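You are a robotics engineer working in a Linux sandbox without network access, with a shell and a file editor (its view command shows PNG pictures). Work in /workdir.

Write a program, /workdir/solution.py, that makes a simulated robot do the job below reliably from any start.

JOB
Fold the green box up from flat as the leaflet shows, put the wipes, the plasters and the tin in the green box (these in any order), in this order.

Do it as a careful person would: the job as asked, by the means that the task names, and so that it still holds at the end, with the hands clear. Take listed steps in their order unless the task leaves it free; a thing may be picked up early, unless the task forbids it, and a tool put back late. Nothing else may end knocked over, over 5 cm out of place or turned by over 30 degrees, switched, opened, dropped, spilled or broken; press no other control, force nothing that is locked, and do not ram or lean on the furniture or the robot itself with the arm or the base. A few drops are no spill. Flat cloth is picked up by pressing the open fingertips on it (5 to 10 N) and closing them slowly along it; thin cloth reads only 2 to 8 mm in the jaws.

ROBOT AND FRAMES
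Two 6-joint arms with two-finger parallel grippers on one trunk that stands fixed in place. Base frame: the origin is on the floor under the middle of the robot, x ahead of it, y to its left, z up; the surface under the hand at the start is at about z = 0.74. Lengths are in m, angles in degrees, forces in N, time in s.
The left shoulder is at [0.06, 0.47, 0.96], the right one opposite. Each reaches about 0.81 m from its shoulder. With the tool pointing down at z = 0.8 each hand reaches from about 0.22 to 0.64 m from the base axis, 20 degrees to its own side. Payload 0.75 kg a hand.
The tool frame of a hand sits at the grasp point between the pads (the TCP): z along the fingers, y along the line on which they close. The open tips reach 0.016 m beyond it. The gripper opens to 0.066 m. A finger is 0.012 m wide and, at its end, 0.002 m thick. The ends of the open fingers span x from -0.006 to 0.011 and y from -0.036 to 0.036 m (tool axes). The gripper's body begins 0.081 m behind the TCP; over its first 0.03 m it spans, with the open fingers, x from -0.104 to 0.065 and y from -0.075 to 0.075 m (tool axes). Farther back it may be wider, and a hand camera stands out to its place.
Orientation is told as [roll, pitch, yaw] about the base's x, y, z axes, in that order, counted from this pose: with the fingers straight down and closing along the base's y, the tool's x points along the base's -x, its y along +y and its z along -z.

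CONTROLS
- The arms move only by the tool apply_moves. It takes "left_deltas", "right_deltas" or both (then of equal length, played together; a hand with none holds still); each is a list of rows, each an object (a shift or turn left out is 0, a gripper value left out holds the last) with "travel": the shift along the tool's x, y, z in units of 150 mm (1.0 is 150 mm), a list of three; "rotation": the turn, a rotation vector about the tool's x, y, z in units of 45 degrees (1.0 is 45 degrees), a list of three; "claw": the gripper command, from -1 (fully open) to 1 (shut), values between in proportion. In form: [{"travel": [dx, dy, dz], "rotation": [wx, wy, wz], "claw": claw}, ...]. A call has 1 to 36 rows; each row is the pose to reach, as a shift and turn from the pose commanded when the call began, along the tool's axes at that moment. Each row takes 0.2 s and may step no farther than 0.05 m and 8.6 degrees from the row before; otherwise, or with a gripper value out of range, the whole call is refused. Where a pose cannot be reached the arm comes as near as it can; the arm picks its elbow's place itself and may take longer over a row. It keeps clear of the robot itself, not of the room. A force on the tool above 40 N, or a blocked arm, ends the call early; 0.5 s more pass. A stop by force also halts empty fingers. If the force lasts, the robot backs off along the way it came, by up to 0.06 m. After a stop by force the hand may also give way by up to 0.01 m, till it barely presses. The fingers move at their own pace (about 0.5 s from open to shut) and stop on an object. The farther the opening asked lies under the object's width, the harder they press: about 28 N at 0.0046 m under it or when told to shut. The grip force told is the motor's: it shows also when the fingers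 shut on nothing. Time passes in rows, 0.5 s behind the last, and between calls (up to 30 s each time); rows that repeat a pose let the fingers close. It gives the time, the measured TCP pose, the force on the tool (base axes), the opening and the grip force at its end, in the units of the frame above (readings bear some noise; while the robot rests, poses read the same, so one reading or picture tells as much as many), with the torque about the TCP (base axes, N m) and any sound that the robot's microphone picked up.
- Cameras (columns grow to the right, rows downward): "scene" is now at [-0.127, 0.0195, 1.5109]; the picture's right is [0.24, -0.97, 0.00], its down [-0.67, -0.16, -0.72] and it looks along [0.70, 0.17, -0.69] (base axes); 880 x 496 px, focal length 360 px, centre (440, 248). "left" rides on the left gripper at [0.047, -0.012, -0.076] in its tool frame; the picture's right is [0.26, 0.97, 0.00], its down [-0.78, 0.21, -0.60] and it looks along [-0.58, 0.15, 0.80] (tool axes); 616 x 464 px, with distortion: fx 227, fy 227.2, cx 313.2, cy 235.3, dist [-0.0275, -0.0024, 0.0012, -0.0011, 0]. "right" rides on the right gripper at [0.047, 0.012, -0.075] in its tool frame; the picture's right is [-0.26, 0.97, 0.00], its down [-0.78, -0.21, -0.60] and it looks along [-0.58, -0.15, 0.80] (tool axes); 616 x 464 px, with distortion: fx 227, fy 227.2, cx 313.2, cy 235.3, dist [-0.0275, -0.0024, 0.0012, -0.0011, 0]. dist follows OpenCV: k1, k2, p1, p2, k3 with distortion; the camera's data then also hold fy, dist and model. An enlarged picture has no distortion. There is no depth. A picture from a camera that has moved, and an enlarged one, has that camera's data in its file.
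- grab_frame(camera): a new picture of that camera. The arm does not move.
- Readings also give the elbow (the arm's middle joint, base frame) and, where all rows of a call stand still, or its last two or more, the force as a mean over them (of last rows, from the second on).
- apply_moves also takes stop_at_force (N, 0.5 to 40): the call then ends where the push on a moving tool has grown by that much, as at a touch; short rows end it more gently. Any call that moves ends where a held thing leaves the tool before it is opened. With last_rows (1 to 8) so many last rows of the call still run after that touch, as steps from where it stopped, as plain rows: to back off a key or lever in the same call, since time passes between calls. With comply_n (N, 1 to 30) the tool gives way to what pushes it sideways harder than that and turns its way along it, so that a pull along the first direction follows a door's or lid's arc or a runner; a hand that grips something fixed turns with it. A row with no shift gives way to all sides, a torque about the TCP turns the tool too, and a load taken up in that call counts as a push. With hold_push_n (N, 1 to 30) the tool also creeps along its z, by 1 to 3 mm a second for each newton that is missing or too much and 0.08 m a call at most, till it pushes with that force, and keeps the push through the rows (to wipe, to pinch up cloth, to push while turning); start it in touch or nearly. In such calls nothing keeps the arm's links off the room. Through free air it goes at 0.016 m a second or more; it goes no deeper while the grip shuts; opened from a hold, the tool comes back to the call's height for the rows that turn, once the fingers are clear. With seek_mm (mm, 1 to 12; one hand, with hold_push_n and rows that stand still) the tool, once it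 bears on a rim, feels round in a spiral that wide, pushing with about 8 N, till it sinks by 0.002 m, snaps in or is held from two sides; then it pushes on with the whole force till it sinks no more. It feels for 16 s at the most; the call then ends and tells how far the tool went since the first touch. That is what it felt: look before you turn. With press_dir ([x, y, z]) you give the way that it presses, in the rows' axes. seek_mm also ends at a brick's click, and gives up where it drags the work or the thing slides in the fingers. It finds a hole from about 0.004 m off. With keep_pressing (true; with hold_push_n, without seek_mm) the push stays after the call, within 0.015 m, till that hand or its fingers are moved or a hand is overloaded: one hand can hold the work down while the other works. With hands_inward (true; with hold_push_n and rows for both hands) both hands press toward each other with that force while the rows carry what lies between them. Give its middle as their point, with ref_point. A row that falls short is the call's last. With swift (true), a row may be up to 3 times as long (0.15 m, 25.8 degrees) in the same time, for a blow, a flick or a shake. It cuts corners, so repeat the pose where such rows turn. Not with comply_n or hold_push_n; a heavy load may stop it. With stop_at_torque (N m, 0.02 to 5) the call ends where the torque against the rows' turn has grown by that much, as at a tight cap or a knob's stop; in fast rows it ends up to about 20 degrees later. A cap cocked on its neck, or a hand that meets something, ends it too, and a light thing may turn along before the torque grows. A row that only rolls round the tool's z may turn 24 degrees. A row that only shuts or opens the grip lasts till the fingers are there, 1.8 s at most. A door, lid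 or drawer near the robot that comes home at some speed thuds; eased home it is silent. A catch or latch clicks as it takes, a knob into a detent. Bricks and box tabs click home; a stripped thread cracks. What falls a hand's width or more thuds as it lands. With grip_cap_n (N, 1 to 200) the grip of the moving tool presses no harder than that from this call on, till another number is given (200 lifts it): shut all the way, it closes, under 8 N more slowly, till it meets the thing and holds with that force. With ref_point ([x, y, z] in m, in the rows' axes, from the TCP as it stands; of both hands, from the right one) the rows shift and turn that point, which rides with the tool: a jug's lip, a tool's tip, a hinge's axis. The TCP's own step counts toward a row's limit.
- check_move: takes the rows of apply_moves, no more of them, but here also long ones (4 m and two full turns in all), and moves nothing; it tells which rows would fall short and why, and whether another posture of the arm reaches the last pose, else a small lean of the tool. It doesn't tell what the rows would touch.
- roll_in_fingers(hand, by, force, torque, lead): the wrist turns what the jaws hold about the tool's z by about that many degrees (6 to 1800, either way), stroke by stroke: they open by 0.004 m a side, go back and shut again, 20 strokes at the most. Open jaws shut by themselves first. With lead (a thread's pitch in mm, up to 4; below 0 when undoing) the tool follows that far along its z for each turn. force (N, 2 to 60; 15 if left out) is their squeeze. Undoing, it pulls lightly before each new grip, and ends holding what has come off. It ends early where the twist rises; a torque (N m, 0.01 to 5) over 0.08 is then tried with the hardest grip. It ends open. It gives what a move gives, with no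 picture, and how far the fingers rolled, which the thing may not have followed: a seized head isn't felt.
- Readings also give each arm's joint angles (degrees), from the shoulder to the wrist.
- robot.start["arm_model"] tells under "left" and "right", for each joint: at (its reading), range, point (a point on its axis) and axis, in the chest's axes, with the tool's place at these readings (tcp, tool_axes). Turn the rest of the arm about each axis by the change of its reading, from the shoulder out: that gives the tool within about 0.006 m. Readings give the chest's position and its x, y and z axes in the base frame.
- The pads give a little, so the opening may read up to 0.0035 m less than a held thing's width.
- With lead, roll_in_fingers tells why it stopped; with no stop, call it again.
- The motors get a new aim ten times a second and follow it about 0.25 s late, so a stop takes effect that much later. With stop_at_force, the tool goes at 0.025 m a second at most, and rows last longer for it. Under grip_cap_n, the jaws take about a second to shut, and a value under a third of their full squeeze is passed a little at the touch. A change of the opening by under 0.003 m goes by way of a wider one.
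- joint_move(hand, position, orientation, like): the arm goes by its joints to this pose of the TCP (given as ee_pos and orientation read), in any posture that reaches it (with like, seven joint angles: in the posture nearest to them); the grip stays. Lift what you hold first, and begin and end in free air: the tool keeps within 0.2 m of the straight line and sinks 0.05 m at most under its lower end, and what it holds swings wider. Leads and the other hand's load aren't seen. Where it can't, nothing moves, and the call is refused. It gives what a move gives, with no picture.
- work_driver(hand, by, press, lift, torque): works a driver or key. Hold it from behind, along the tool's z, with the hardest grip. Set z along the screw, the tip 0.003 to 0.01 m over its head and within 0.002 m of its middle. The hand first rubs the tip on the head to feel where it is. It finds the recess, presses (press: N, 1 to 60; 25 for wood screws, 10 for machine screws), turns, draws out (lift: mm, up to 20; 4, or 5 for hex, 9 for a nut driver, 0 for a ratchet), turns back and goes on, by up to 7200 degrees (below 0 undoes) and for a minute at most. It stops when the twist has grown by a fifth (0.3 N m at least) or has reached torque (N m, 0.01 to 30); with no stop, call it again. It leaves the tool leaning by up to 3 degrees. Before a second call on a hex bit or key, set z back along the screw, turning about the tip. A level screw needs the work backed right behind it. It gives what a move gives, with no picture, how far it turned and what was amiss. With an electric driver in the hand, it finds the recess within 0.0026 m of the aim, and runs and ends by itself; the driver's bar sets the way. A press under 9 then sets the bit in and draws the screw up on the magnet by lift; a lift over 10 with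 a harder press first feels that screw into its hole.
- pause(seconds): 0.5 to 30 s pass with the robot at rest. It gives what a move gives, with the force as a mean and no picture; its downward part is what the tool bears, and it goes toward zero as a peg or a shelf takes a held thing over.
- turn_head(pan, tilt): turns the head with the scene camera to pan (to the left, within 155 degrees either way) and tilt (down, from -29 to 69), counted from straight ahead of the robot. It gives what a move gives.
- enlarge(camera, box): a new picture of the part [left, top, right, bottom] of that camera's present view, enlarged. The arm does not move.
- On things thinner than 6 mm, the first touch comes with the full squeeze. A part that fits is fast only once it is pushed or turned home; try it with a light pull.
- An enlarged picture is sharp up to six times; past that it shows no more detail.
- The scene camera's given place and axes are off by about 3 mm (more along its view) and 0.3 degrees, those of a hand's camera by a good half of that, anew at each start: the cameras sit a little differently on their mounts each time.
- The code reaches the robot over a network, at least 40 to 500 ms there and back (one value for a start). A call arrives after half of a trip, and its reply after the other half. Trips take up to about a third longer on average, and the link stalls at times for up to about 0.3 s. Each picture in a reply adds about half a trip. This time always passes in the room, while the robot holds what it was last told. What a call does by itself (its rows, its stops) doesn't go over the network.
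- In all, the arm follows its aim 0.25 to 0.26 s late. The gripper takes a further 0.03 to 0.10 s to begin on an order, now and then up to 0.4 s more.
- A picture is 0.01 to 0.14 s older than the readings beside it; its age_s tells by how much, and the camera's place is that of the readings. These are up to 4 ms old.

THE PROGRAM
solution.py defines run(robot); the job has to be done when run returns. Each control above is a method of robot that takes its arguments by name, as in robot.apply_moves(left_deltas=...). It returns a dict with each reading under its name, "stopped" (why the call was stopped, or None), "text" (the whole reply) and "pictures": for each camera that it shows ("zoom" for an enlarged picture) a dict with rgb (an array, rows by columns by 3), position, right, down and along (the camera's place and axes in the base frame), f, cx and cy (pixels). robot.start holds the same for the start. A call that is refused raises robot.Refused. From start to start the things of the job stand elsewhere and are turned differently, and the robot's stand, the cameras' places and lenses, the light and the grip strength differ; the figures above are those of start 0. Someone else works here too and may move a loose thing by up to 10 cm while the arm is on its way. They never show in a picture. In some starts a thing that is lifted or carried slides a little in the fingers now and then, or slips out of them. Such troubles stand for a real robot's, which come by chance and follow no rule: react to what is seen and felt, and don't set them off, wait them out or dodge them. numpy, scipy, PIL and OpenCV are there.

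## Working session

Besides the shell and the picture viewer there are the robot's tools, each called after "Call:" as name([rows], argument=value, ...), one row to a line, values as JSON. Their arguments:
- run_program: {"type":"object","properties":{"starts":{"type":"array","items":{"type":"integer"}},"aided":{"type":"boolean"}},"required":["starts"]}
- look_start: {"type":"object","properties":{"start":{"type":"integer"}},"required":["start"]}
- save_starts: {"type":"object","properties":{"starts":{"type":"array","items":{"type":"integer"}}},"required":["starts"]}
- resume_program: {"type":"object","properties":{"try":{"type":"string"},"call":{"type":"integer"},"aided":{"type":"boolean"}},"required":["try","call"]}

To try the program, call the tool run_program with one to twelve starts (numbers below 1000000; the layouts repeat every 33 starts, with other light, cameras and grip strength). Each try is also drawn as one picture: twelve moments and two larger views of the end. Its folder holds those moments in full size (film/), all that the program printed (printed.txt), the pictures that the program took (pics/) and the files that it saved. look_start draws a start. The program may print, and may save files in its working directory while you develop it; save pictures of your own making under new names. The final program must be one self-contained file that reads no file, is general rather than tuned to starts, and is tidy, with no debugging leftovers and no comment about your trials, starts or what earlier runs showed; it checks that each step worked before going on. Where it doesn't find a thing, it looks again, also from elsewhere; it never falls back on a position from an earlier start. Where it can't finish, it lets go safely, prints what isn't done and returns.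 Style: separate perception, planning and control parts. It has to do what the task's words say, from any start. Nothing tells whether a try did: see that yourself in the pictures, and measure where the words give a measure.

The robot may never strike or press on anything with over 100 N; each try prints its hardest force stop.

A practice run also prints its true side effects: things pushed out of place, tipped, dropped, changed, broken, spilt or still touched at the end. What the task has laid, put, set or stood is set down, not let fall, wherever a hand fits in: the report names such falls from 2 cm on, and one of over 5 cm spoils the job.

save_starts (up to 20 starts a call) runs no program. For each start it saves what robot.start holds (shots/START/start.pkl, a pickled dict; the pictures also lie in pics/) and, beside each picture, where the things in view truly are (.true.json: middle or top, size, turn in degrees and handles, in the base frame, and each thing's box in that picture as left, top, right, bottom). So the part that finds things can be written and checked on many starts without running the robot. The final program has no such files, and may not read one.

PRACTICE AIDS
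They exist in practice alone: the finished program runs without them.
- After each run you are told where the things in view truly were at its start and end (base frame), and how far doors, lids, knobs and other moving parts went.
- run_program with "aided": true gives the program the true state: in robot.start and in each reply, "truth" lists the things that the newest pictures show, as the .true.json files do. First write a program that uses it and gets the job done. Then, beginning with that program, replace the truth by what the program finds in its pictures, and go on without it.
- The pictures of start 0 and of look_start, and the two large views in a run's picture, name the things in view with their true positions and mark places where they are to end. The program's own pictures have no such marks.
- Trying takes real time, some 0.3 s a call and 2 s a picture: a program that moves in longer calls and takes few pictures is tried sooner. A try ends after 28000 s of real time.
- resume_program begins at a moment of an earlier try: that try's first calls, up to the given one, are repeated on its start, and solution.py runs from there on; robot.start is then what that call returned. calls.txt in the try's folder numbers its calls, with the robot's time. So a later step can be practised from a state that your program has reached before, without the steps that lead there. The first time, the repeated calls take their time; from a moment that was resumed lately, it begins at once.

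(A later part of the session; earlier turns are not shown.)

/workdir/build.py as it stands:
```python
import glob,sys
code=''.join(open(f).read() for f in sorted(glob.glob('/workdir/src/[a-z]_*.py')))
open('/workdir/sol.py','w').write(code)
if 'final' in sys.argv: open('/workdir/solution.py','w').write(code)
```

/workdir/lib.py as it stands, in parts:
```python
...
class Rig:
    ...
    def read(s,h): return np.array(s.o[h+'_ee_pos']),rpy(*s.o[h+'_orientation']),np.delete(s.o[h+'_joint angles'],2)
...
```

```bash
cd /workdir && ls; ls tries 2>/dev/null | tail -40
```

```text
__pycache__
build.py
cm.pkl
ctl.py
deck.pkl
dev.py
dv.py
e1.py
ed.py
err.pkl
ex3.py
ex4.py
ex5.py
ex6.py
g1.py
keep
kin.py
lg.sh
lib.py
lk.py
off.py
old
pics
pr.sh
runs
shots
sol.py
solution.py
src
start0
stub.py
summ.py
t1.py
t10.py
t11.py
t12.py
t13.py
t14.py
t15.py
t16.py
t17.py
t18.py
t2.py
t3.py
t4.py
t5.py
t6.py
t7.py
t8.py
t9.py
th.py
tile.py
top.py
tv.py
v
vis.py
xp.py
```

```bash
cd /workdir && cat src/h_job.py
```

```text
# ---------------------------------------------------------------------------------------------
# JOB
# ---------------------------------------------------------------------------------------------

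HEAD_VIEWS = ((10, 55), (-15, 60), (35, 55))
CALIBRATION_VIEWS = ((0, 0), (22, 55), (-22, -55), (0, 20))
SHIFTS = np.array([(0, 0, 0), (20, 0, 0), (-20, 0, 0), (0, 14, 0), (0, -14, 0)]) * MM
SURE, UNSURE, FOUND, STILL_THERE = 0.25, 0.6, 0.7, 0.5
UPRIGHT, LEANING_OUT, LEANING_IN = 89, 87, 90.6
PINCH_ROLLS = (-2.0, -1.4, -2.6)
ATTEMPTS = {"pinch": 12, "raise": 6, "bend": 6, "ear": 6, "tip": 8, "tuck": 8, "press": 5}


class Unfinished(Exception):
    """The job cannot be carried on."""


class Job:
    def __init__(self, robot):
        self.rig = Rig(robot)
        self.left, self.right = self.rig.arms["left"], self.rig.arms["right"]
        self.planner, self.calibrated, self.attempts, self.clicks = None, set(), Counter(), Counter()
        self.outside, self.inside, self.packed = {}, {}, set()

    @property
    def box(self):
        return self.rig.belief.box

    @property
    def latched(self):
        """The ends whose two tabs have clicked."""
        return [end for end in "LR" if self.clicks[end] >= 2]

    def travel(self, arm, p, R, opening=None, floor=TRAVEL_Z, **options):
        """Takes a hand to a pose through free air, by way of its parking place if need be."""
        here, axes = arm.goal
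        if np.linalg.norm(p - here) < 0.03 and np.linalg.norm(rotvec(axes.T @ R)) < 20:
            return arm.go(p, R, opening, **options)
        if here[2] < floor - 0.005:
            arm.rise(floor - here[2])
        high = p + Z * max(0, floor - p[2])
        path = arm.swing_path(high, R, floor)
        if self.planner and not self.planner.is_clear(arm.hand, [arm.wanted] + path):
            arm.swing(arm.swing_path(PARK[arm.hand][0], arm.goal[1], floor), opening, **options)
            path = arm.swing_path(high, R, floor)
        arm.swing(path + ([arm.joints(q, R) for q in np.linspace(high, p, 9)] if high[2] > p[2] else []), opening, **options)

    def park(self, arm):
        if np.linalg.norm(arm.goal[0] - PARK[arm.hand][0]) > 0.03:
            arm.swing(arm.swing_path(*PARK[arm.hand], min(TRAVEL_Z, arm.goal[0][2])))
            arm.command(*arm.aim)

    def let_go(self):
        """Puts back what a hand carries, opens the jaws a little and lifts both hands clear."""
        for arm in self.rig.arms.values():
            try:
                if arm.holding:
                    self.travel(arm, *at_height(arm.origin, CARRY_Z), floor=CARRY_Z)
                    set_down(arm, arm.origin)
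            except Interrupted:
                arm.take_over()
            arm.load = None
            try:
                if arm.width < 0.025:
                    arm.grip(0.03)
                elif arm.told("grip_force") > 3:
                    arm.grip(min(arm.width + 0.01, FULL_OPEN))
                if arm.goal[0][2] < TRAVEL_Z:
                    arm.back_off(0.03, loaded=True)
                    arm.grip(FULL_OPEN)
                    arm.rise(max(TRAVEL_Z - arm.goal[0][2], 0))
                    arm.rise(0.02)
            except Interrupted:
                arm.take_over()

    def survey(self):
        """Parks the hands, finds the blank and maps the table."""
        for arm in self.rig.arms.values():
            arm.take_over(PARK[arm.hand])
            self.park(arm)
        ahead = Box(np.r_[0.35, 0.0, 0, np.zeros(len(HINGES))])
        for pan, tilt in HEAD_VIEWS:
            self.rig.call("turn_head", pan=pan, tilt=tilt)
            spot = search_box(ahead, self.rig.picture("scene"), np.arange(-90, 90, 4), 0.6)
            belief = self.rig.belief.copy()
            belief.assume(np.arange(15), ahead.moved(spot).state, [0.01, 0.01, 3] + [1] * len(HINGES))
            sighting = sight_box(belief, [self.rig.close_up(belief.box.p, 100)])
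            if sighting.doubt < UNSURE:
                self.rig.belief = sighting.belief
                self.planner = Planner(self.rig, TableMap(self.rig.overview, self.box))
                return
        raise Unfinished("the flat box was not found")

    def pictures(self, point, arms):
        return [self.rig.close_up(point + Z * 0.03)] + [self.rig.picture(arm.hand) for arm in arms]

    def sight(self, prior, pics, changed=(), reaches=(16, 10, 6, 4, 3)):
        """Fits a belief to the pictures; what is latched is known, an end that has not clicked may have sprung out."""
        prior = prior.copy()
        prior.loosen(BOX, [0.0005, 0.0005, 0.2] + [0.3] * len(HINGES))
        for end in self.latched:
            prior.expect(0.5, **locked_angles(end))
        if len(self.latched) == 2:
            prior.expect(1.2, F=87, B=87)
        for pic in pics[1:]:
            prior.loosen(ARM[pic.source], ARM_DRIFT)
        priors, changed = [prior], [part for part in changed if part[0] not in self.latched]
        for end in "LR":
            if end in changed and is_locked(prior.box, end):
                curled = prior.box.folded(**curled_angles(end))
                priors.append(prior.copy())
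                priors[-1].expect(6, **curled_angles(end) | sprung_back(curled))
        return max((sight_box(prior, pics, changed, reaches) for prior in priors), key=lambda sighting: sighting.score)

    def observe(self, arms, changed=()):
        """Updates the belief from where the hands are; tells whether the box showed well enough for that."""
        sighting = self.sight(self.rig.belief, self.pictures(self.box.p, arms), changed)
        unmoved = np.abs((sighting.box.state - self.box.state)[:3] / [0.003, 0.003, 1.5]).max() < 1
        if seen := sighting.doubt < (UNSURE if unmoved else SURE):
            self.rig.belief = sighting.belief
        return seen

    def look(self, arms, changed=()):
        if not self.observe(arms, changed):
            self.look_again(changed)

    def look_again(self, changed=()):
        """Takes the hands out of the way and searches for the box, from one view after another."""
        self.let_go()
        self.park(self.right)
        self.expect_change(**sprung_back(self.box))
        for attempt, (pan, tilt) in enumerate(HEAD_VIEWS):
            self.park(self.left)
            self.rig.call("turn_head", pan=pan, tilt=tilt)
            found = self.box.moved(search_box(self.box, self.rig.picture("scene"), np.arange(-60, 61, 3), 0.16 + 0.1 * attempt))
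            pics = self.pictures(found.p, [])
            if view := self.planner.view_pose("left", found.p):
                self.travel(self.left, *view, FULL_OPEN)
                pics.append(self.rig.picture("left"))
            sightings = []
            for shift in SHIFTS:
                prior = self.rig.belief.copy()
                prior.assume(np.arange(3), [*found.point("base", shift)[:2], found.yaw], [0.01, 0.01, 3])
                sightings.append(self.sight(prior, pics, ALL_PARTS if attempt else changed))
                if sightings[-1].doubt < SURE / 2:
                    break
            best = max(sightings, key=lambda sighting: sighting.score)
            if best.doubt < (SURE, 0.4, UNSURE)[attempt]:
                self.rig.belief = best.belief
                return
        raise Unfinished("the box cannot be made out")

    def calibrate(self, arm):
        """Looks at the box from several sides, which shows how the arm's readings err."""
        if arm.hand in self.calibrated:
            return
        self.count(f"calibrating the {arm.hand} arm", 3)
        self.park(arm.partner)
        seen = 0
        for roll, spin in CALIBRATION_VIEWS:
            view = self.planner.view_pose(arm.hand, self.box.p, roll, spin)
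            if view:
                self.travel(arm, *view, FULL_OPEN)
                reaches = (40, 40, 25, 12, 8, 4, 3)[2 * (seen > 1):]
                sighting = self.sight(self.rig.belief, self.pictures(self.box.p, [arm]), reaches=reaches)
                if sighting.doubt < SURE:
                    self.rig.belief, seen = sighting.belief, seen + 1
        if seen < 2:
            raise Interrupted(f"the {arm.hand} camera does not show the box")
        self.calibrated.add(arm.hand)

    def get_ready(self, ways):
        """Brings the hands to where their ways begin and makes sure that the box is still in place."""
        before, arms = self.box, [self.rig.arms[way.hand] for way in ways]
        for arm in arms:
            self.calibrate(arm)
        if self.right not in arms:
            self.park(self.right)
        for arm, way in zip(arms, ways):
            self.travel(arm, *way.start(before))
        self.look(arms)
        at_start = all(np.linalg.norm(arm.goal[0] - way.start(self.box)[0]) < 0.015 for arm, way in zip(arms, ways))
        return at_start and abs(self.box.yaw - before.yaw) < 5

    def expect_change(self, spot=None, **angles):
        belief = self.rig.belief
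        belief.assume(np.arange(3), self.box.state[:3] if spot is None else spot, [0.01, 0.01, 5])
        belief.loosen(slice(3, 15), [2] * len(HINGES))
        belief.expect(6, **angles)

    def move_box(self, way, path):
        if not self.get_ready([way]):
            return
        path = path + np.outer(np.linspace(1, 0, len(path)), self.box.state[:3] - path[0])
        (slide_box if "wall" in way.options else drag_box)(self.left, self.box, path, **way.options)
        self.expect_change(path[-1])
        self.look([self.left])

    def fold(self, step, way):
        if self.get_ready([way]):
            options = dict(way.options)
            if step.kind == "pinch":
                options["roll"] = PINCH_ROLLS[(self.attempts[step.name] - 1) % 3] if self.box.angle[step.part] < 8 else 0
            FOLDS[step.kind](self.left, self.box, step.part, **options)
            self.expect_change(**step.result)
            self.look([self.left], [step.part])

    def walls_held(self, end, **angles):
        """With this end's flap held up, looks at the box; returns the long walls' angles, or None if they do not show."""
        self.expect_change(**angles, **{end + "o": 88}, **dict.fromkeys(EARS, 90))
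        if not self.observe([self.left, self.right], ("F", "B", other(end))):
            return None
        walls = [self.box.angle[wall] for wall in "FB"]
        if self.box.angle[end + "o"] < 70 or min(walls) < 77:
            raise Interrupted("the walls have not come up")
        return walls

    def square_up(self, end, lean, along):
        """Draws both long walls upright by the far ears: leaning either way, they keep the flap from going home."""
        for target in (UPRIGHT - 3, UPRIGHT, UPRIGHT, UPRIGHT):
            draw_walls_up(self.right, self.box, other(end), lean, along, target)
            walls = self.walls_held(end, F=target + 1, B=target + 1)
            if not walls or LEANING_OUT < min(walls) and max(walls) < LEANING_IN:
                return

    def tuck(self, step, ways):
        """Locks one end with the left hand while the right hand holds the other end."""
        if not self.get_ready(ways):
            return
        end, held, curled = step.part, other(step.part), is_curled(self.box, step.part)
        if is_locked(self.box, held):
            hold_end(self.right, self.box, held, **ways[1].options)
            lift_flap(self.left, self.box, end)
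            self.walls_held(end)
        else:
            along = hold_ears(self.right, self.box, held, **ways[1].options)
            lift_flap(self.left, self.box, end)
            self.square_up(end, along=along, **ways[1].options)
        if not curled:
            push_flap_over(self.left, self.box, end)
        roll_flap(self.left, self.box, end, ROLL_CURLED if curled else ROLL_IN)
        self.right.back_off(0.07, loaded=True)
        self.right.command(*self.right.aim)
        self.expect_change(**step.result, **{held + "F": 85, held + "B": 85})
        self.look([self.left, self.right], [end, held])

    def count(self, name, limit):
        self.attempts[name] += 1
        if self.attempts[name] > limit:
            raise Unfinished(f"gave up on: {name}")
        print(f"{self.rig.readings['time']:4.0f} s  {name}")

    def make_room(self, steps, margin):
        """Moves the box if the steps have too little margin where it is and more elsewhere; tells whether it did."""
        move = f"move the box to {steps[0].name}"
        if margin >= ENOUGH or self.attempts[move] >= 6:
            return False
        way, path, better = self.planner.relocation(self.box, steps)
        if better < margin + 0.006 or len(path) < 2:
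            return False
        self.attempts[move] += 1
        self.move_box(way, path)
        return True

    def next_fold(self, groups):
        """Does one of the folds that are due, or moves the box to where it can be done."""
        rated = [(step, *self.planner.best_ways(step, self.box, 0.012 if step.kind == "tuck" else 0.04)) for step in groups[0]]
        step, ways, margin = max(rated, key=lambda option: option[2])
        if self.make_room([later for group in groups for later in group], margin):
            return
        if margin < -0.005:
            raise Unfinished(f"no place found to {step.name}")
        if step.kind == "tuck" and "right" not in self.calibrated:
            return self.calibrate(self.right)
        self.count(step.name, ATTEMPTS[step.kind])
        clicks, before = self.rig.clicks, self.box
        try:
            self.tuck(step, ways) if step.kind == "tuck" else self.fold(step, ways[0])
        except Interrupted as reason:
            print(f"Interrupted ({step.name}):", reason)
            self.attempts[f"{step.name} in vain"] += isinstance(reason, OutOfReach)
            self.look_again(step.touches)
        finally:
            self.clicks[step.part] += self.rig.clicks - clicks
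        self.attempts[f"{step.name} in vain"] += not step.has_advanced(before, self.box)
        if self.attempts[f"{step.name} in vain"] >= 2:
            self.planner.setbacks.append((step.name, self.box.state[:3]))
            del self.attempts[f"{step.name} in vain"]

    def fold_box(self):
        while groups := folds_to_do(self.box, self.latched):
            try:
                self.calibrate(self.left)
                self.next_fold(groups)
            except Interrupted as reason:
                print("Interrupted:", reason)
                self.look_again()

    @property
    def things(self):
        """The goods where they were last seen; those inside the box move with it."""
        return self.outside | {name: thing.carried(ORIGIN, frame_of(self.box)) for name, thing in self.inside.items()}

    def note(self, thing):
        self.forget(thing.name)
        if self.box.room_inside(thing.p) > 0:
            self.inside[thing.name] = thing.carried(frame_of(self.box), ORIGIN)
        else:
            self.outside[thing.name] = thing

    def forget(self, name):
        self.outside.pop(name, None)
        self.inside.pop(name, None)

    def searching_pictures(self, last):
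        """Pictures of the table: as things stand, then with the hands aside, then from the hands' own cameras."""
        yield self.rig.picture("scene")
        for arm in self.rig.arms.values():
            self.park(arm)
        for pan, tilt in HEAD_VIEWS[::-1]:
            self.rig.call("turn_head", pan=pan, tilt=tilt)
            yield self.rig.picture("scene")
        for place in [self.box.p] + ([last.p] if last else []):
            for arm in self.rig.arms.values():
                if view := self.planner.view_pose(arm.hand, place):
                    self.travel(arm, *view, FULL_OPEN)
                    yield self.rig.picture(arm.hand)
                    self.park(arm)

    def find(self, name):
        """Searches for one of the goods, in one picture after another."""
        last = self.things.get(name)
        for pic in self.searching_pictures(last):
            for place in likely_places(name, pic):
                thing, sureness = sight_thing(name, place, self.rig.close_up(place, 45) if pic.source == "scene" else pic, self.box)
                if sureness > FOUND:
                    return self.note(thing)
                if last and sureness > STILL_THERE and np.linalg.norm(thing.p - last.p) < 0.012:
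                    return self.note(last.placed(np.r_[thing.p[:2], last.p[2]], last.R))
        self.forget(name)
        raise Unfinished(f"the {name} cannot be found")

    def check(self, thing, spread, arm, scene=True):
        """Fits a thing to the hand's view of it, else to the scene camera's; None if it is not there."""
        for camera in (arm.hand, "scene")[:1 + scene]:
            pic = self.rig.close_up(thing.p, 45) if camera == "scene" else self.rig.picture(camera)
            seen, sureness = fit_thing(thing, spread, [Patches(thing.name, pic)], self.box)
            if sureness > FOUND:
                return seen
        return None

    def packing(self, name):
        thing, others = self.things[name], [thing for thing in self.things.values() if thing.name != name]
        slot = free_slot(thing, [local for local in self.inside.values() if local.name != name])
        pitches = [pitch for pitch in PITCHES if releases(slot, pitch)]
        return Packing(thing, self.planner.grasps(thing, [self.box, *others], pitches), slot)

    def pull_out(self, thing):
        """Draws one of the goods from a place where the jaws cannot get round it."""
        self.count(f"pulling the {thing.name} within reach", 3)
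        if not (way := self.planner.pull(thing)):
            raise Unfinished(f"no way found to take the {thing.name}")
        arm = self.rig.arms[way.hand]
        self.calibrate(arm)
        self.park(arm.partner)
        self.travel(arm, way.points[0], way.axes[0], 0.03)
        if self.check(thing, AT_REST, arm):
            drag(arm, list(zip(way.points[1:], way.axes[1:])), 0.03, 6)

    def approach(self, arm, thing, grasp):
        """Comes down toward one of the goods, looking on the way; returns it as last seen, or None if it has moved."""
        self.travel(arm, *grasp.hover(thing, TRAVEL_Z), grasp.opening)
        for height in (TRAVEL_Z, thing.top + grasp.dip + 0.025):
            arm.go(*grasp.hover(thing, height))
            seen = self.check(thing, AT_REST, arm)
            if not seen or np.linalg.norm(seen.p - thing.p) > 0.015:
                return arm.go(*grasp.hover(thing, TRAVEL_Z))
            thing = seen.placed(seen.p, thing.R) if thing.round else seen
        return thing

    def transfer(self, step, way):
        """Carries one of the goods to its slot, and looks before taking it and before setting it down."""
        arm, (grasp, release) = self.rig.arms[way.hand], way.options.values()
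        self.calibrate(arm)
        self.park(arm.partner)
        try:
            if not (thing := self.approach(arm, step.thing, grasp)):
                return
            pick_up(arm, thing, grasp)
        except Interrupted:
            self.planner.missed.append((step.thing.name, grasp.pose(step.thing)[1]))
            raise
        self.travel(arm, *at_height(way.start(self.box), CARRY_Z), floor=CARRY_Z)
        if not arm.holding:
            raise Interrupted(f"{thing.name}: slipped out")
        if not self.observe([arm]):
            raise Interrupted("the box is not where it was")
        slot = step.slot.carried(ORIGIN, frame_of(self.box))
        pose = release.pose(slot)
        held = slot.carried(pose, arm.pose)
        seen = self.check(held, IN_HAND, arm, scene=False) or held
        set_down(arm, (pose[0] + held.p - seen.p, pose[1]))
        self.expect_change()
        self.look([arm])
        seen = self.check(slot, ANYHOW, arm)
        if seen and lies_in(self.box, seen):
            self.note(seen)
            self.packed.add(thing.name)

    def next_transfer(self, name):
        """Puts one of the goods into the box, or moves the box to where that and what follows can be done."""
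        self.find(name)
        step = self.packing(name)
        if lies_in(self.box, step.thing) and not (self.outside and step.grasps):
            return self.packed.add(name)
        if not step.grasps:
            return self.pull_out(step.thing)
        later = [self.packing(other) for other in self.outside if other != name]
        steps = [step] + [other for other in later if other.grasps]
        ways, margins = zip(*(self.planner.best_ways(other, self.box, WANTED) for other in steps))
        first = not self.inside and not self.attempts[f"move the box to {step.name}"]
        if self.make_room(steps, min(margins) if first else margins[0]):
            return
        if margins[0] < -0.005:
            raise Unfinished(f"no place found to {step.name}")
        self.transfer(step, ways[0][0])

    def pack(self, name):
        while name not in self.packed:
            self.count(f"packing the {name}", 10)
            try:
                self.next_transfer(name)
            except Interrupted as reason:
                print(f"Interrupted (pack the {name}):", reason)
                self.look_again()

    def find_goods(self):
        """With the hands aside, looks where the box and the goods are, and which of them no longer lie in it."""
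        for arm in self.rig.arms.values():
            self.park(arm)
        self.look([])
        for name in GOODS:
            try:
                self.find(name)
            except Unfinished as reason:
                print("Not seen:", reason)
        self.packed = {name for name in self.packed if name in self.inside}

    def pack_goods(self):
        self.find_goods()
        for _ in range(2):
            for name in GOODS:
                try:
                    self.pack(name)
                except Unfinished as reason:
                    print("Left for now:", reason)
            self.find_goods()
            if len(self.packed) == len(GOODS):
                break

    def report(self):
        folds = [step.name for group in folds_to_do(self.box, self.latched) for step in group] if self.planner else ["all"]
        missing = [f"folding the box ({', '.join(folds)})"] if folds else []
        missing += [f"putting the {name} in" for name in GOODS if name not in self.packed]
        print("Not done: " + "; ".join(missing) if missing else "Done: the box is folded and holds all three goods.")

    def run(self):
        try:
            self.survey()
            self.fold_box()
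            self.pack_goods()
        except (Unfinished, Interrupted) as reason:
            print("Stopped:", reason)
            self.let_go()
        self.report()


def run(robot):
    Job(robot).run()
```

```bash
cd /workdir && ls runs | awk -F_start '{print $1, $2}' | awk '$1>=91 {printf "%s:%s(L%d) ", $1,$2,$2%33} END{print ""}'; sed -n 905,945p sol.py
```

```text
091:10(L10) 091:14(L14) 091:20(L20) 091:25(L25) 091:31(L31) 091:7(L7) 092:1000(L10) 092:1015(L25) 093:1000(L10) 093:1015(L25) 093:22(L22) 093:6(L6) 094:34(L1) 094:35(L2) 094:37(L4) 094:43(L10) 094:54(L21) 094:62(L29) 095:35(L2) 095:43(L10) 096:35(L2) 097:1985(L5) 097:1988(L8) 097:1990(L10) 097:1991(L11) 097:1992(L12) 097:1993(L13) 097:1995(L15) 097:1996(L16) 098:1985(L5) 099:1997(L17) 099:1998(L18) 099:1999(L19) 099:2002(L22) 099:2003(L23) 099:2004(L24) 099:2006(L26) 099:2007(L27) 099:2008(L28) 099:2010(L30) 099:2012(L32) 099:2018(L5) 101:2970(L0) 101:2971(L1) 101:2972(L2) 101:2975(L5) 101:2976(L6) 101:2980(L10) 101:2984(L14) 101:2990(L20) 101:2994(L24) 101:2995(L25) 102:3003(L0) 102:3004(L1) 102:3008(L5) 102:3019(L16) 102:3020(L17) 102:3026(L23) 102:3027(L24) 102:3030(L27) 102:3031(L28) 102:3034(L31) 
                       swept=far_corners(box, wall, (35, 60, 100)))]


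def bend_ways(box, wall):
    angles = (box.angle[wall], 90, 128, WALL_BEND)
    keys = [bend_pose(box, wall, angle) for angle in angles]
    return [either_way("left", [above(keys[0], 0.06)] + keys, swept=far_corners(box, wall, angles))]


def ear_ways(box, ear):
    keys = [ear_pose(box, ear, angle) for angle in np.linspace(box.angle[ear], EAR_BEND, 5)]
    return [either_way("left", [lifted(keys[0], 0.07)] + keys)]


def tip_ways(box, end):
    far = other(end)
    outline = np.concatenate([box.point(name, PANELS[name]["corners"]) for name in (far + "i", far + "F", far + "B")])
    angles = np.linspace(0, TIPPING, 5)
    rising = [box.folded(**{end + "o": angle}).point(end + "i", PANELS[end + "i"]["corners"]) for angle in (14, 22, 30)]
    rising += [tipped(box, end, angle, outline)[0] for angle in (7, 12)]
    swept = [np.concatenate([tipped(box, end, angle, outline)[0], *rising]) for angle in angles]
    support = [box.point("base", X * SIGN[end] * 0.15)]
    ways = []
    for wall in "FB":
        keys = [tip_pose(box, end, wall, angle) for angle in angles]
        ways.append(Way("left", [lifted(keys[0], 0.08)] + keys, support=support, swept=swept, wall=wall))
    return [ways]


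def tuck_ways(box, end):
    section, keys = Section(box, end), [*lift_keys(box, end)[:2], *PUSH_OVER[::2], *ROLL_IN[2::3]]
    anchors = [Way("right", [anchor_pose(box, other(end), lean, x, z) for x, z in ((15, 105), (-5, 60), (0, 38))],
                   lean=lean) for lean in (9, 14, 19)]
    return [either_way("left", [section.hold(INNER, *key) for key in keys]), anchors]


def press_ways(box, end):
    return [either_way("left", [end_pose(box, end, z) for z in (125, 15)])]


def carry_ways(box):
```

```bash
cd /workdir && python3 build.py final && cp solution.py keep/sol_103.py && diff solution.py keep/sol_102.py; python3 -c "import ast;ast.parse(open('solution.py').read());print('ok')"
```

```text
924d923
<     rising += [tipped(box, end, angle, outline)[0] for angle in (7, 12)]
ok
```

Call:
run_program(starts=[3041,3039,3040,3044,3045,3047,3049,3054,3057,3065,3066,3043], aided=false)

```text
start 3041: the program ran to its end; ended at 1049 s after 814 calls; force stops 0; side effects: none; picture: runs/103_start3041/film.png
truly, at the start (base frame, m): green box middle [0.307, 0.175, 0.741], turned -82.0 degrees; wipes middle [0.439, -0.076, 0.762], turned -51.0 degrees; green box inside top [0.311, 0.176, 0.743], turned -82.0 degrees; plasters middle [0.498, -0.022, 0.759], turned -48.0 degrees; tin middle [0.557, 0.032, 0.761], turned -48.0 degrees; green box back wall middle [0.397, 0.188, 0.741], turned to 0.0 degrees (shut 90.0, open 0.0); green box left back ear middle [0.378, 0.309, 0.741], turned to 0.0 degrees (shut 90.0, open 0.0); green box right inner wall middle [0.335, -0.014, 0.741], turned to 0.0 degrees (shut 90.0, open 0.0); green box left outer wall middle [0.289, 0.302, 0.741], turned to 0.0 degrees (shut 90.0, open 0.0);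 green box right wall top middle [0.33, 0.017, 0.741], turned to 0.0 degrees (shut 90.0, open 0.0); green box left wall top middle [0.284, 0.334, 0.741], turned to 0.0 degrees (shut 90.0, open 0.0); green box front wall middle [0.218, 0.162, 0.741], turned to 0.0 degrees (shut 90.0, open 0.0); green box right back ear middle [0.413, 0.067, 0.741], turned to 0.0 degrees (shut 90.0, open 0.0); green box right outer wall middle [0.326, 0.049, 0.741], turned to 0.0 degrees (shut 90.0, open 0.0); green box left front ear middle [0.202, 0.283, 0.741], turned to 0.0 degrees (shut 90.0, open 0.0); green box left inner wall middle [0.28, 0.365, 0.741], turned to 0.0 degrees (shut 90.0, open 0.0)
truly, at the end (base frame, m): green box middle [0.348, 0.104, 0.741], turned 115.0 degrees; wipes middle [0.367, 0.067, 0.758], turned -156.0 degrees; green box inside top [0.344, 0.102, 0.743], turned 115.0 degrees; plasters middle [0.329, 0.119, 0.755], turned -164.0 degrees; tin middle [0.333, 0.168, 0.757], turned 133.0 degrees; box leaflet middle [0.437, 0.623, 0.873], turned -42.0 degrees; green box right wall top middle [0.308, 0.19, 0.8], turned to 80.9 degrees (shut 90.0, open 0.0); green box right front ear middle [0.34, 0.205, 0.77], turned to 89.5 degrees (shut 90.0, open 0.0); green box right outer wall middle [0.306, 0.193, 0.771], turned to 89.6 degrees (shut 90.0, open 0.0); green box right inner wall middle [0.309, 0.187, 0.772], turned to 98.3 degrees (shut 90.0, open 0.0); green box right back ear middle [0.276, 0.175, 0.77], turned to 89.5 degrees (shut 90.0, open 0.0)
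truly, parts that move: green box back wall turns from 90 (shut) to 0 (open) degrees: 0 at the start, 0 to 139.3 on the way, 88.1 at the end; green box left back ear turns from 90 (shut) to 0 (open) degrees: 0 at the start, -5.2 to 150.5 on the way, 89.5 at the end; green box right inner wall turns from 90 (shut) to 0 (open) degrees: 0 at the start, -0.1 to 109.8 on the way, 98.3 at the end; green box left outer wall turns from 90 (shut) to 0 (open) degrees: 0 at the start, 0 to 94.5 on the way, 89.6 at the end; green box right wall top turns from 90 (shut) to 0 (open) degrees: 0 at the start, -0.1 to 99.9 on the way, 80.9 at the end; green box left wall top turns from 90 (shut) to 0 (open) degrees: 0 at the start, 0 to 99.1 on the way, 80.4 at the end; green box front wall turns from 90 (shut) to 0 (open) degrees: 0 at the start, 0 to 141.1 on the way, 87.5 at the end; green box right back ear turns from 90 (shut) to 0 (open) degrees: 0 at the start, -5.2 to 149.9 on the way, 89.5 at the end
   5 s  calibrating the left arm
  39 s  pinch B
  61 s  pinch B
  84 s  pinch B
 105 s  raise B
 123 s  bend B
 161 s  pinch F
 188 s  pinch F
 210 s  pinch F
 243 s  bend F
 262 s  bend B
 283 s  ear LF
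 306 s  ear LB
 326 s  ear RF
 349 s  ear RB
 384 s  tip L
 422 s  tip R
 461 s  calibrating the right arm
 483 s  tuck R
 583 s  tuck L
 648 s  packing the tin
 668 s  packing the tin
 696 s  packing the plasters
 729 s  packing the plasters
 769 s  packing the plasters
 800 s  packing the plasters
 831 s  packing the plasters
 863 s  packing the plasters
 895 s  packing the plasters
 930 s  packing the plasters
 941 s  packing the plasters
 968 s  packing the plasters
Left for now: gave up on: packing the plasters
1002 s  packing the wipes
Left for now: gave up on: packing the plasters
Not done: putting the plasters in

start 3039: the program ran to its end; ended at 882 s after 568 calls; force stops 1, the hardest at 42 N; side effects: none; picture: runs/103_start3039/film.png
truly, at the start (base frame, m): green box middle [0.263, 0.208, 0.741], turned -67.0 degrees; wipes middle [0.457, -0.091, 0.762], turned -46.0 degrees; green box inside top [0.266, 0.21, 0.743], turned -67.0 degrees; plasters middle [0.511, -0.032, 0.759], turned -43.0 degrees; tin middle [0.565, 0.027, 0.761], turned -42.0 degrees; green box right inner wall middle [0.337, 0.032, 0.741], turned to 0.0 degrees (shut 90.0, open 0.0); green box right wall top middle [0.325, 0.061, 0.741], turned to 0.0 degrees (shut 90.0, open 0.0); green box right outer wall middle [0.312, 0.091, 0.741], turned to 0.0 degrees (shut 90.0, open 0.0); small bamboo board middle [0.514, -0.028, 0.743], turned -42.0 degrees; green box right front ear middle [0.228, 0.061, 0.741], turned to 0.0 degrees (shut 90.0, open 0.0); green box right back ear middle [0.392, 0.13, 0.741], turned to 0.0 degrees (shut 90.0, open 0.0); green box back wall middle [0.346, 0.243, 0.741], turned to 0.0 degrees (shut 90.0, open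 0.0); green box front wall middle [0.179, 0.173, 0.741], turned to 0.0 degrees (shut 90.0, open 0.0); green box left outer wall middle [0.213, 0.326, 0.741], turned to 0.0 degrees (shut 90.0, open 0.0); green box left back ear middle [0.297, 0.356, 0.741], turned to 0.0 degrees (shut 90.0, open 0.0); green box left wall top middle [0.2, 0.356, 0.741], turned to 0.0 degrees (shut 90.0, open 0.0)
truly, at the end (base frame, m): green box middle [0.356, 0.073, 0.741], turned 87.0 degrees; wipes middle [0.359, 0.033, 0.758], turned 177.0 degrees; green box inside top [0.352, 0.073, 0.743], turned 87.0 degrees; plasters middle [0.342, 0.092, 0.755], turned 179.0 degrees; tin middle [0.367, 0.137, 0.757], turned 80.0 degrees; box leaflet middle [0.47, 0.654, 0.873], turned -49.0 degrees; green box right wall top middle [0.36, 0.168, 0.8], turned to 80.7 degrees (shut 90.0, open 0.0)
truly, parts that move: green box right inner wall turns from 90 (shut) to 0 (open) degrees: 0 at the start, 0 to 98.6 on the way, 98.5 at the end; green box right wall top turns from 90 (shut) to 0 (open) degrees: 0 at the start, -0.1 to 100 on the way, 80.7 at the end; green box right outer wall turns from 90 (shut) to 0 (open) degrees: 0 at the start, 0 to 93.3 on the way, 89.6 at the end; green box right front ear turns from 90 (shut) to 0 (open) degrees: 0 at the start, -5.1 to 148.1 on the way, 89.5 at the end; green box right back ear turns from 90 (shut) to 0 (open) degrees: 0 at the start, -8.3 to 150.4 on the way, 89.5 at the end; green box back wall turns from 90 (shut) to 0 (open) degrees: 0 at the start, 0 to 141.2 on the way, 90.1 at the end; green box front wall turns from 90 (shut) to 0 (open) degrees: 0 at the start, 0 to 139.2 on the way, 88.4 at the end; green box left outer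 wall turns from 90 (shut) to 0 (open) degrees: 0 at the start, 0 to 94.3 on the way, 89.6 at the end
   6 s  calibrating the left arm
  23 s  pinch B
  48 s  pinch B
  74 s  pinch B
 103 s  pinch B
 154 s  bend B
 175 s  pinch F
 203 s  pinch F
 230 s  pinch F
 261 s  pinch F
 286 s  bend F
 310 s  ear LF
 335 s  ear RF
 357 s  ear LB
 412 s  ear RB
 432 s  tip L
 478 s  tip R
 518 s  calibrating the right arm
 543 s  tuck L
 662 s  tuck R
 734 s  packing the tin
 757 s  packing the tin
 789 s  packing the plasters
 826 s  packing the wipes
Done: the box is folded and holds all three goods.

start 3040: the program ran to its end; ended at 862 s after 620 calls; force stops 1, the hardest at 40 N; side effects: none; picture: runs/103_start3040/film.png
truly, at the start (base frame, m): green box middle [0.316, 0.185, 0.741], turned -75.0 degrees; wipes middle [0.42, -0.117, 0.762], turned -45.0 degrees; green box inside top [0.32, 0.186, 0.743], turned -75.0 degrees; plasters middle [0.474, -0.057, 0.759], turned -42.0 degrees; tin middle [0.527, 0.003, 0.761], turned -42.0 degrees; green box right inner wall middle [0.365, 0.0, 0.741], turned to 0.0 degrees (shut 90.0, open 0.0); green box back wall middle [0.403, 0.208, 0.741], turned to 0.0 degrees (shut 90.0, open 0.0); green box right wall top middle [0.357, 0.031, 0.741], turned to 0.0 degrees (shut 90.0, open 0.0); small bamboo board middle [0.477, -0.053, 0.743], turned -42.0 degrees; green box right back ear middle [0.433, 0.09, 0.741], turned to 0.0 degrees (shut 90.0, open 0.0); green box right outer wall middle [0.348, 0.062, 0.741], turned to 0.0 degrees (shut 90.0, open 0.0); green box right front ear middle [0.261, 0.044, 0.741], turned to 0.0 degrees (shut 90.0, open 0.0); green box left back ear middle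 [0.371, 0.326, 0.741], turned to 0.0 degrees (shut 90.0, open 0.0); green box front wall middle [0.228, 0.162, 0.741], turned to 0.0 degrees (shut 90.0, open 0.0); green box left outer wall middle [0.283, 0.308, 0.741], turned to 0.0 degrees (shut 90.0, open 0.0); green box left wall top middle [0.275, 0.34, 0.741], turned to 0.0 degrees (shut 90.0, open 0.0)
truly, at the end (base frame, m): green box middle [0.325, 0.117, 0.741], turned 178.0 degrees; wipes middle [0.367, 0.132, 0.758], turned 86.0 degrees; green box inside top [0.325, 0.113, 0.743], turned 178.0 degrees; plasters middle [0.307, 0.102, 0.755], turned -87.0 degrees; tin middle [0.26, 0.128, 0.757], turned -167.0 degrees; box leaflet middle [0.449, 0.643, 0.873], turned -44.0 degrees; green box front wall middle [0.327, 0.18, 0.771], turned to 87.1 degrees (shut 90.0, open 0.0)
truly, parts that move: green box right inner wall turns from 90 (shut) to 0 (open) degrees: 0 at the start, -0.1 to 107.7 on the way, 96.4 at the end; green box back wall turns from 90 (shut) to 0 (open) degrees: 0 at the start, 0 to 139.4 on the way, 88.7 at the end; green box right wall top turns from 90 (shut) to 0 (open) degrees: 0 at the start, -0.1 to 99.8 on the way, 82.8 at the end; green box right back ear turns from 90 (shut) to 0 (open) degrees: 0 at the start, -4.4 to 149.9 on the way, 89.5 at the end; green box right outer wall turns from 90 (shut) to 0 (open) degrees: 0 at the start, 0 to 94.5 on the way, 89.5 at the end; green box right front ear turns from 90 (shut) to 0 (open) degrees: 0 at the start, -6.2 to 153.2 on the way, 89.5 at the end; green box left back ear turns from 90 (shut) to 0 (open) degrees: 0 at the start, -4.4 to 149.8 on the way, 89.5 at the end; green box front wall turns from 90 (shut) to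 0 (open) degrees: 0 at the start, 0 to 140.5 on the way, 87.1 at the end
   5 s  calibrating the left arm
  20 s  pinch B
  46 s  pinch B
  72 s  pinch B
  98 s  raise B
 115 s  bend B
 156 s  pinch F
 182 s  pinch F
Interrupted (pinch F): stopped in row 2 (left hand): the force on the tool passed its limit at 40 N (the readings are from after the stop); the commanded pose is now the measured one
 221 s  pinch F
 248 s  raise F
 266 s  bend F
 288 s  ear RF
 316 s  ear LF
 339 s  ear LB
 378 s  ear RB
 414 s  tip L
 461 s  tip R
 503 s  calibrating the right arm
 526 s  tuck R
 631 s  tuck L
 708 s  packing the tin
 730 s  packing the tin
 778 s  packing the plasters
 808 s  packing the wipes
Done: the box is folded and holds all three goods.

start 3044: the program ran to its end; ended at 793 s after 603 calls; force stops 0; side effects: none; picture: runs/103_start3044/film.png
truly, at the start (base frame, m): green box middle [0.286, 0.255, 0.741], turned -63.0 degrees; wipes middle [0.436, -0.078, 0.762], turned -53.0 degrees; green box inside top [0.29, 0.257, 0.743], turned -63.0 degrees; plasters middle [0.497, -0.026, 0.759], turned -50.0 degrees; tin middle [0.558, 0.025, 0.761], turned -50.0 degrees; green box right inner wall middle [0.373, 0.084, 0.741], turned to 0.0 degrees (shut 90.0, open 0.0); green box right wall top middle [0.358, 0.112, 0.741], turned to 0.0 degrees (shut 90.0, open 0.0); small bamboo board middle [0.5, -0.023, 0.743], turned -50.0 degrees; green box back wall middle [0.367, 0.296, 0.741], turned to 0.0 degrees (shut 90.0, open 0.0); green box right front ear middle [0.262, 0.105, 0.741], turned to 0.0 degrees (shut 90.0, open 0.0); green box right outer wall middle [0.344, 0.141, 0.741], turned to 0.0 degrees (shut 90.0, open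 0.0); green box right back ear middle [0.421, 0.186, 0.741], turned to 0.0 degrees (shut 90.0, open 0.0); green box left back ear middle [0.31, 0.404, 0.741], turned to 0.0 degrees (shut 90.0, open 0.0); green box left outer wall middle [0.228, 0.369, 0.741], turned to 0.0 degrees (shut 90.0, open 0.0); green box front wall middle [0.205, 0.214, 0.741], turned to 0.0 degrees (shut 90.0, open 0.0); green box left wall top middle [0.214, 0.397, 0.741], turned to 0.0 degrees (shut 90.0, open 0.0)
truly, at the end (base frame, m): green box middle [0.323, 0.137, 0.741], turned -115.0 degrees; wipes middle [0.34, 0.171, 0.758], turned -23.0 degrees; green box inside top [0.326, 0.135, 0.743], turned -115.0 degrees; plasters middle [0.331, 0.112, 0.755], turned -23.0 degrees; tin middle [0.289, 0.08, 0.757], turned -103.0 degrees; box leaflet middle [0.488, 0.684, 0.873], turned -45.0 degrees; green box left wall top middle [0.363, 0.223, 0.8], turned to 80.5 degrees (shut 90.0, open 0.0); green box left front ear middle [0.331, 0.238, 0.77], turned to 89.5 degrees (shut 90.0, open 0.0); green box left outer wall middle [0.364, 0.226, 0.771], turned to 89.6 degrees (shut 90.0, open 0.0); green box left inner wall middle [0.361, 0.219, 0.772], turned to 98.7 degrees (shut 90.0, open 0.0)
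truly, parts that move: green box right inner wall turns from 90 (shut) to 0 (open) degrees: 0 at the start, -0.1 to 98.8 on the way, 93 at the end; green box right wall top turns from 90 (shut) to 0 (open) degrees: 0 at the start, -0.1 to 100 on the way, 86.2 at the end; green box back wall turns from 90 (shut) to 0 (open) degrees: 0 at the start, 0 to 140.7 on the way, 88.8 at the end; green box right front ear turns from 90 (shut) to 0 (open) degrees: 0 at the start, -7.8 to 149.1 on the way, 89.5 at the end; green box right outer wall turns from 90 (shut) to 0 (open) degrees: 0 at the start, 0 to 94.3 on the way, 89.5 at the end; green box right back ear turns from 90 (shut) to 0 (open) degrees: 0 at the start, -6.4 to 149.1 on the way, 89.5 at the end; green box left back ear turns from 90 (shut) to 0 (open) degrees: 0 at the start, -6.4 to 150.7 on the way, 89.5 at the end; green box left outer wall turns from 90 (shut) to 0 (open) degrees: 0 at the start, 0 to 94.4 on the way, 89.6 at the end
   5 s  calibrating the left arm
  51 s  pinch B
  74 s  pinch B
  97 s  pinch B
 121 s  pinch B
 144 s  bend B
 188 s  pinch F
 210 s  pinch F
 234 s  pinch F
 257 s  pinch F
 277 s  bend F
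 298 s  ear LF
 323 s  ear RF
 344 s  ear LB
 384 s  ear RB
 403 s  tip L
 445 s  tip R
 486 s  calibrating the right arm
 509 s  tuck R
 604 s  tuck L
 674 s  packing the tin
 705 s  packing the plasters
 730 s  packing the plasters
 760 s  packing the wipes
Done: the box is folded and holds all three goods.

start 3045: the program ran to its end; ended at 929 s after 597 calls; force stops 0; side effects: none; picture: runs/103_start3045/film.png
truly, at the start (base frame, m): green box middle [0.352, 0.179, 0.741], turned -60.0 degrees; wipes middle [0.447, -0.154, 0.762], turned -46.0 degrees; green box inside top [0.356, 0.181, 0.743], turned -60.0 degrees; plasters middle [0.501, -0.095, 0.759], turned -42.0 degrees; tin middle [0.555, -0.036, 0.761], turned -42.0 degrees; green box right front ear middle [0.335, 0.028, 0.741], turned to 0.0 degrees (shut 90.0, open 0.0); green box back wall middle [0.431, 0.224, 0.741], turned to 0.0 degrees (shut 90.0, open 0.0); small bamboo board middle [0.504, -0.091, 0.743], turned -42.0 degrees; green box right inner wall middle [0.447, 0.012, 0.741], turned to 0.0 degrees (shut 90.0, open 0.0); green box front wall middle [0.273, 0.134, 0.741], turned to 0.0 degrees (shut 90.0, open 0.0); green box right wall top middle [0.431, 0.04, 0.741], turned to 0.0 degrees (shut 90.0, open 0.0); green box left outer wall middle [0.289, 0.289, 0.741], turned to 0.0 degrees (shut 90.0, open 0.0); green box right outer wall middle [0.415, 0.068, 0.741], turned to 0.0 degrees (shut 90.0, open 0.0); green box left back ear middle [0.369, 0.329, 0.741], turned to 0.0 degrees (shut 90.0, open 0.0); green box right back ear middle [0.49, 0.117, 0.741], turned to 0.0 degrees (shut 90.0, open 0.0); green box left wall top middle [0.273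, 0.317, 0.741], turned to 0.0 degrees (shut 90.0, open 0.0)
truly, at the end (base frame, m): green box middle [0.318, 0.007, 0.741], turned -51.0 degrees; wipes middle [0.293, 0.041, 0.758], turned -140.0 degrees; green box inside top [0.321, 0.01, 0.743], turned -51.0 degrees; plasters middle [0.343, 0.001, 0.755], turned 35.0 degrees; tin middle [0.355, -0.047, 0.757], turned -153.0 degrees; box leaflet middle [0.473, 0.589, 0.873], turned -40.0 degrees
truly, parts that move: green box right front ear turns from 90 (shut) to 0 (open) degrees: 0 at the start, -5.8 to 148.7 on the way, 89.5 at the end; green box back wall turns from 90 (shut) to 0 (open) degrees: 0 at the start, 0 to 141.3 on the way, 89.7 at the end; green box right inner wall turns from 90 (shut) to 0 (open) degrees: 0 at the start, 0 to 110.1 on the way, 93.3 at the end; green box front wall turns from 90 (shut) to 0 (open) degrees: 0 at the start, 0 to 140.1 on the way, 89.2 at the end; green box right wall top turns from 90 (shut) to 0 (open) degrees: 0 at the start, 0 to 99.9 on the way, 86.4 at the end; green box left outer wall turns from 90 (shut) to 0 (open) degrees: 0 at the start, 0 to 94.6 on the way, 89.6 at the end; green box right outer wall turns from 90 (shut) to 0 (open) degrees: 0 at the start, -0.1 to 94.7 on the way, 89.5 at the end; green box left back ear turns from 90 (shut) to 0 (open) degrees: 0 at the start, -8.5 to 151.6 on the way, 89.5 at the end
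   5 s  calibrating the left arm
  24 s  pinch B
  52 s  pinch B
  82 s  pinch B
 112 s  raise B
 132 s  bend B
 184 s  pinch F
 210 s  pinch F
 236 s  pinch F
 264 s  raise F
 281 s  bend F
 304 s  ear LF
 330 s  ear RF
 354 s  ear LB
 400 s  ear RB
 439 s  tip L
 491 s  tip R
 536 s  calibrating the right arm
 561 s  tuck R
 678 s  tuck L
 764 s  packing the tin
 788 s  packing the tin
 834 s  packing the plasters
 873 s  packing the wipes
Done: the box is folded and holds all three goods.

start 3047: the program ran to its end; ended at 746 s after 543 calls; force stops 1, the hardest at 42 N; side effects: none; picture: runs/103_start3047/film.png
truly, at the start (base frame, m): green box middle [0.269, 0.182, 0.741], turned -65.0 degrees; wipes middle [0.431, -0.063, 0.762], turned -61.0 degrees; green box inside top [0.273, 0.184, 0.743], turned -65.0 degrees; plasters middle [0.499, -0.021, 0.759], turned -58.0 degrees; tin middle [0.566, 0.022, 0.761], turned -58.0 degrees; green box right inner wall middle [0.349, 0.008, 0.741], turned to 0.0 degrees (shut 90.0, open 0.0); green box right wall top middle [0.336, 0.037, 0.741], turned to 0.0 degrees (shut 90.0, open 0.0); green box right outer wall middle [0.322, 0.066, 0.741], turned to 0.0 degrees (shut 90.0, open 0.0); green box right front ear middle [0.239, 0.034, 0.741], turned to 0.0 degrees (shut 90.0, open 0.0); small bamboo board middle [0.503, -0.018, 0.743], turned -58.0 degrees; green box right back ear middle [0.401, 0.109, 0.741], turned to 0.0 degrees (shut 90.0, open 0.0); green box back wall middle [0.351, 0.22, 0.741], turned to 0.0 degrees (shut 90.0, open 0.0); green box front wall middle [0.187, 0.144, 0.741], turned to 0.0 degrees (shut 90.0, open 0.0); green box left outer wall middle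 [0.216, 0.298, 0.741], turned to 0.0 degrees (shut 90.0, open 0.0); green box left back ear middle [0.299, 0.331, 0.741], turned to 0.0 degrees (shut 90.0, open 0.0); green box left wall top middle [0.202, 0.327, 0.741], turned to 0.0 degrees (shut 90.0, open 0.0)
truly, at the end (base frame, m): green box middle [0.352, 0.103, 0.741], turned 51.0 degrees; wipes middle [0.328, 0.07, 0.758], turned 141.0 degrees; green box inside top [0.349, 0.105, 0.743], turned 51.0 degrees; plasters middle [0.347, 0.129, 0.755], turned 145.0 degrees; tin middle [0.401, 0.147, 0.757], turned 20.0 degrees; box leaflet middle [0.486, 0.675, 0.873], turned -45.0 degrees; green box right back ear middle [0.385, 0.199, 0.771], turned to 89.5 degrees (shut 90.0, open 0.0); green box right wall top middle [0.413, 0.176, 0.8], turned to 80.5 degrees (shut 90.0, open 0.0)
truly, parts that move: green box right inner wall turns from 90 (shut) to 0 (open) degrees: 0 at the start, -0.1 to 98.9 on the way, 98.7 at the end; green box right wall top turns from 90 (shut) to 0 (open) degrees: 0 at the start, -0.1 to 99.4 on the way, 80.5 at the end; green box right outer wall turns from 90 (shut) to 0 (open) degrees: 0 at the start, 0 to 94.6 on the way, 89.6 at the end; green box right front ear turns from 90 (shut) to 0 (open) degrees: 0 at the start, -6.6 to 151.6 on the way, 89.5 at the end; green box right back ear turns from 90 (shut) to 0 (open) degrees: 0 at the start, -3.5 to 148 on the way, 89.5 at the end; green box back wall turns from 90 (shut) to 0 (open) degrees: 0 at the start, 0 to 138.8 on the way, 87.2 at the end; green box front wall turns from 90 (shut) to 0 (open) degrees: 0 at the start, 0 to 140.1 on the way, 87.7 at the end; green box left outer wall turns from 90 (shut) to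 0 (open) degrees: 0 at the start, 0 to 94.6 on the way, 89.5 at the end
   5 s  calibrating the left arm
  56 s  pinch B
  78 s  pinch B
 100 s  pinch B
 122 s  pinch B
 147 s  bend B
 167 s  pinch F
 199 s  pinch F
 223 s  pinch F
 247 s  bend F
 274 s  ear RF
 294 s  ear LB
 332 s  ear LF
 353 s  ear RB
 388 s  tip L
 430 s  tip R
 462 s  calibrating the right arm
 484 s  tuck L
 574 s  tuck R
 644 s  packing the tin
 675 s  packing the plasters
 704 s  packing the wipes
Done: the box is folded and holds all three goods.

start 3049: the program ran to its end; ended at 775 s after 605 calls; force stops 1, the hardest at 40 N; side effects: none; picture: runs/103_start3049/film.png
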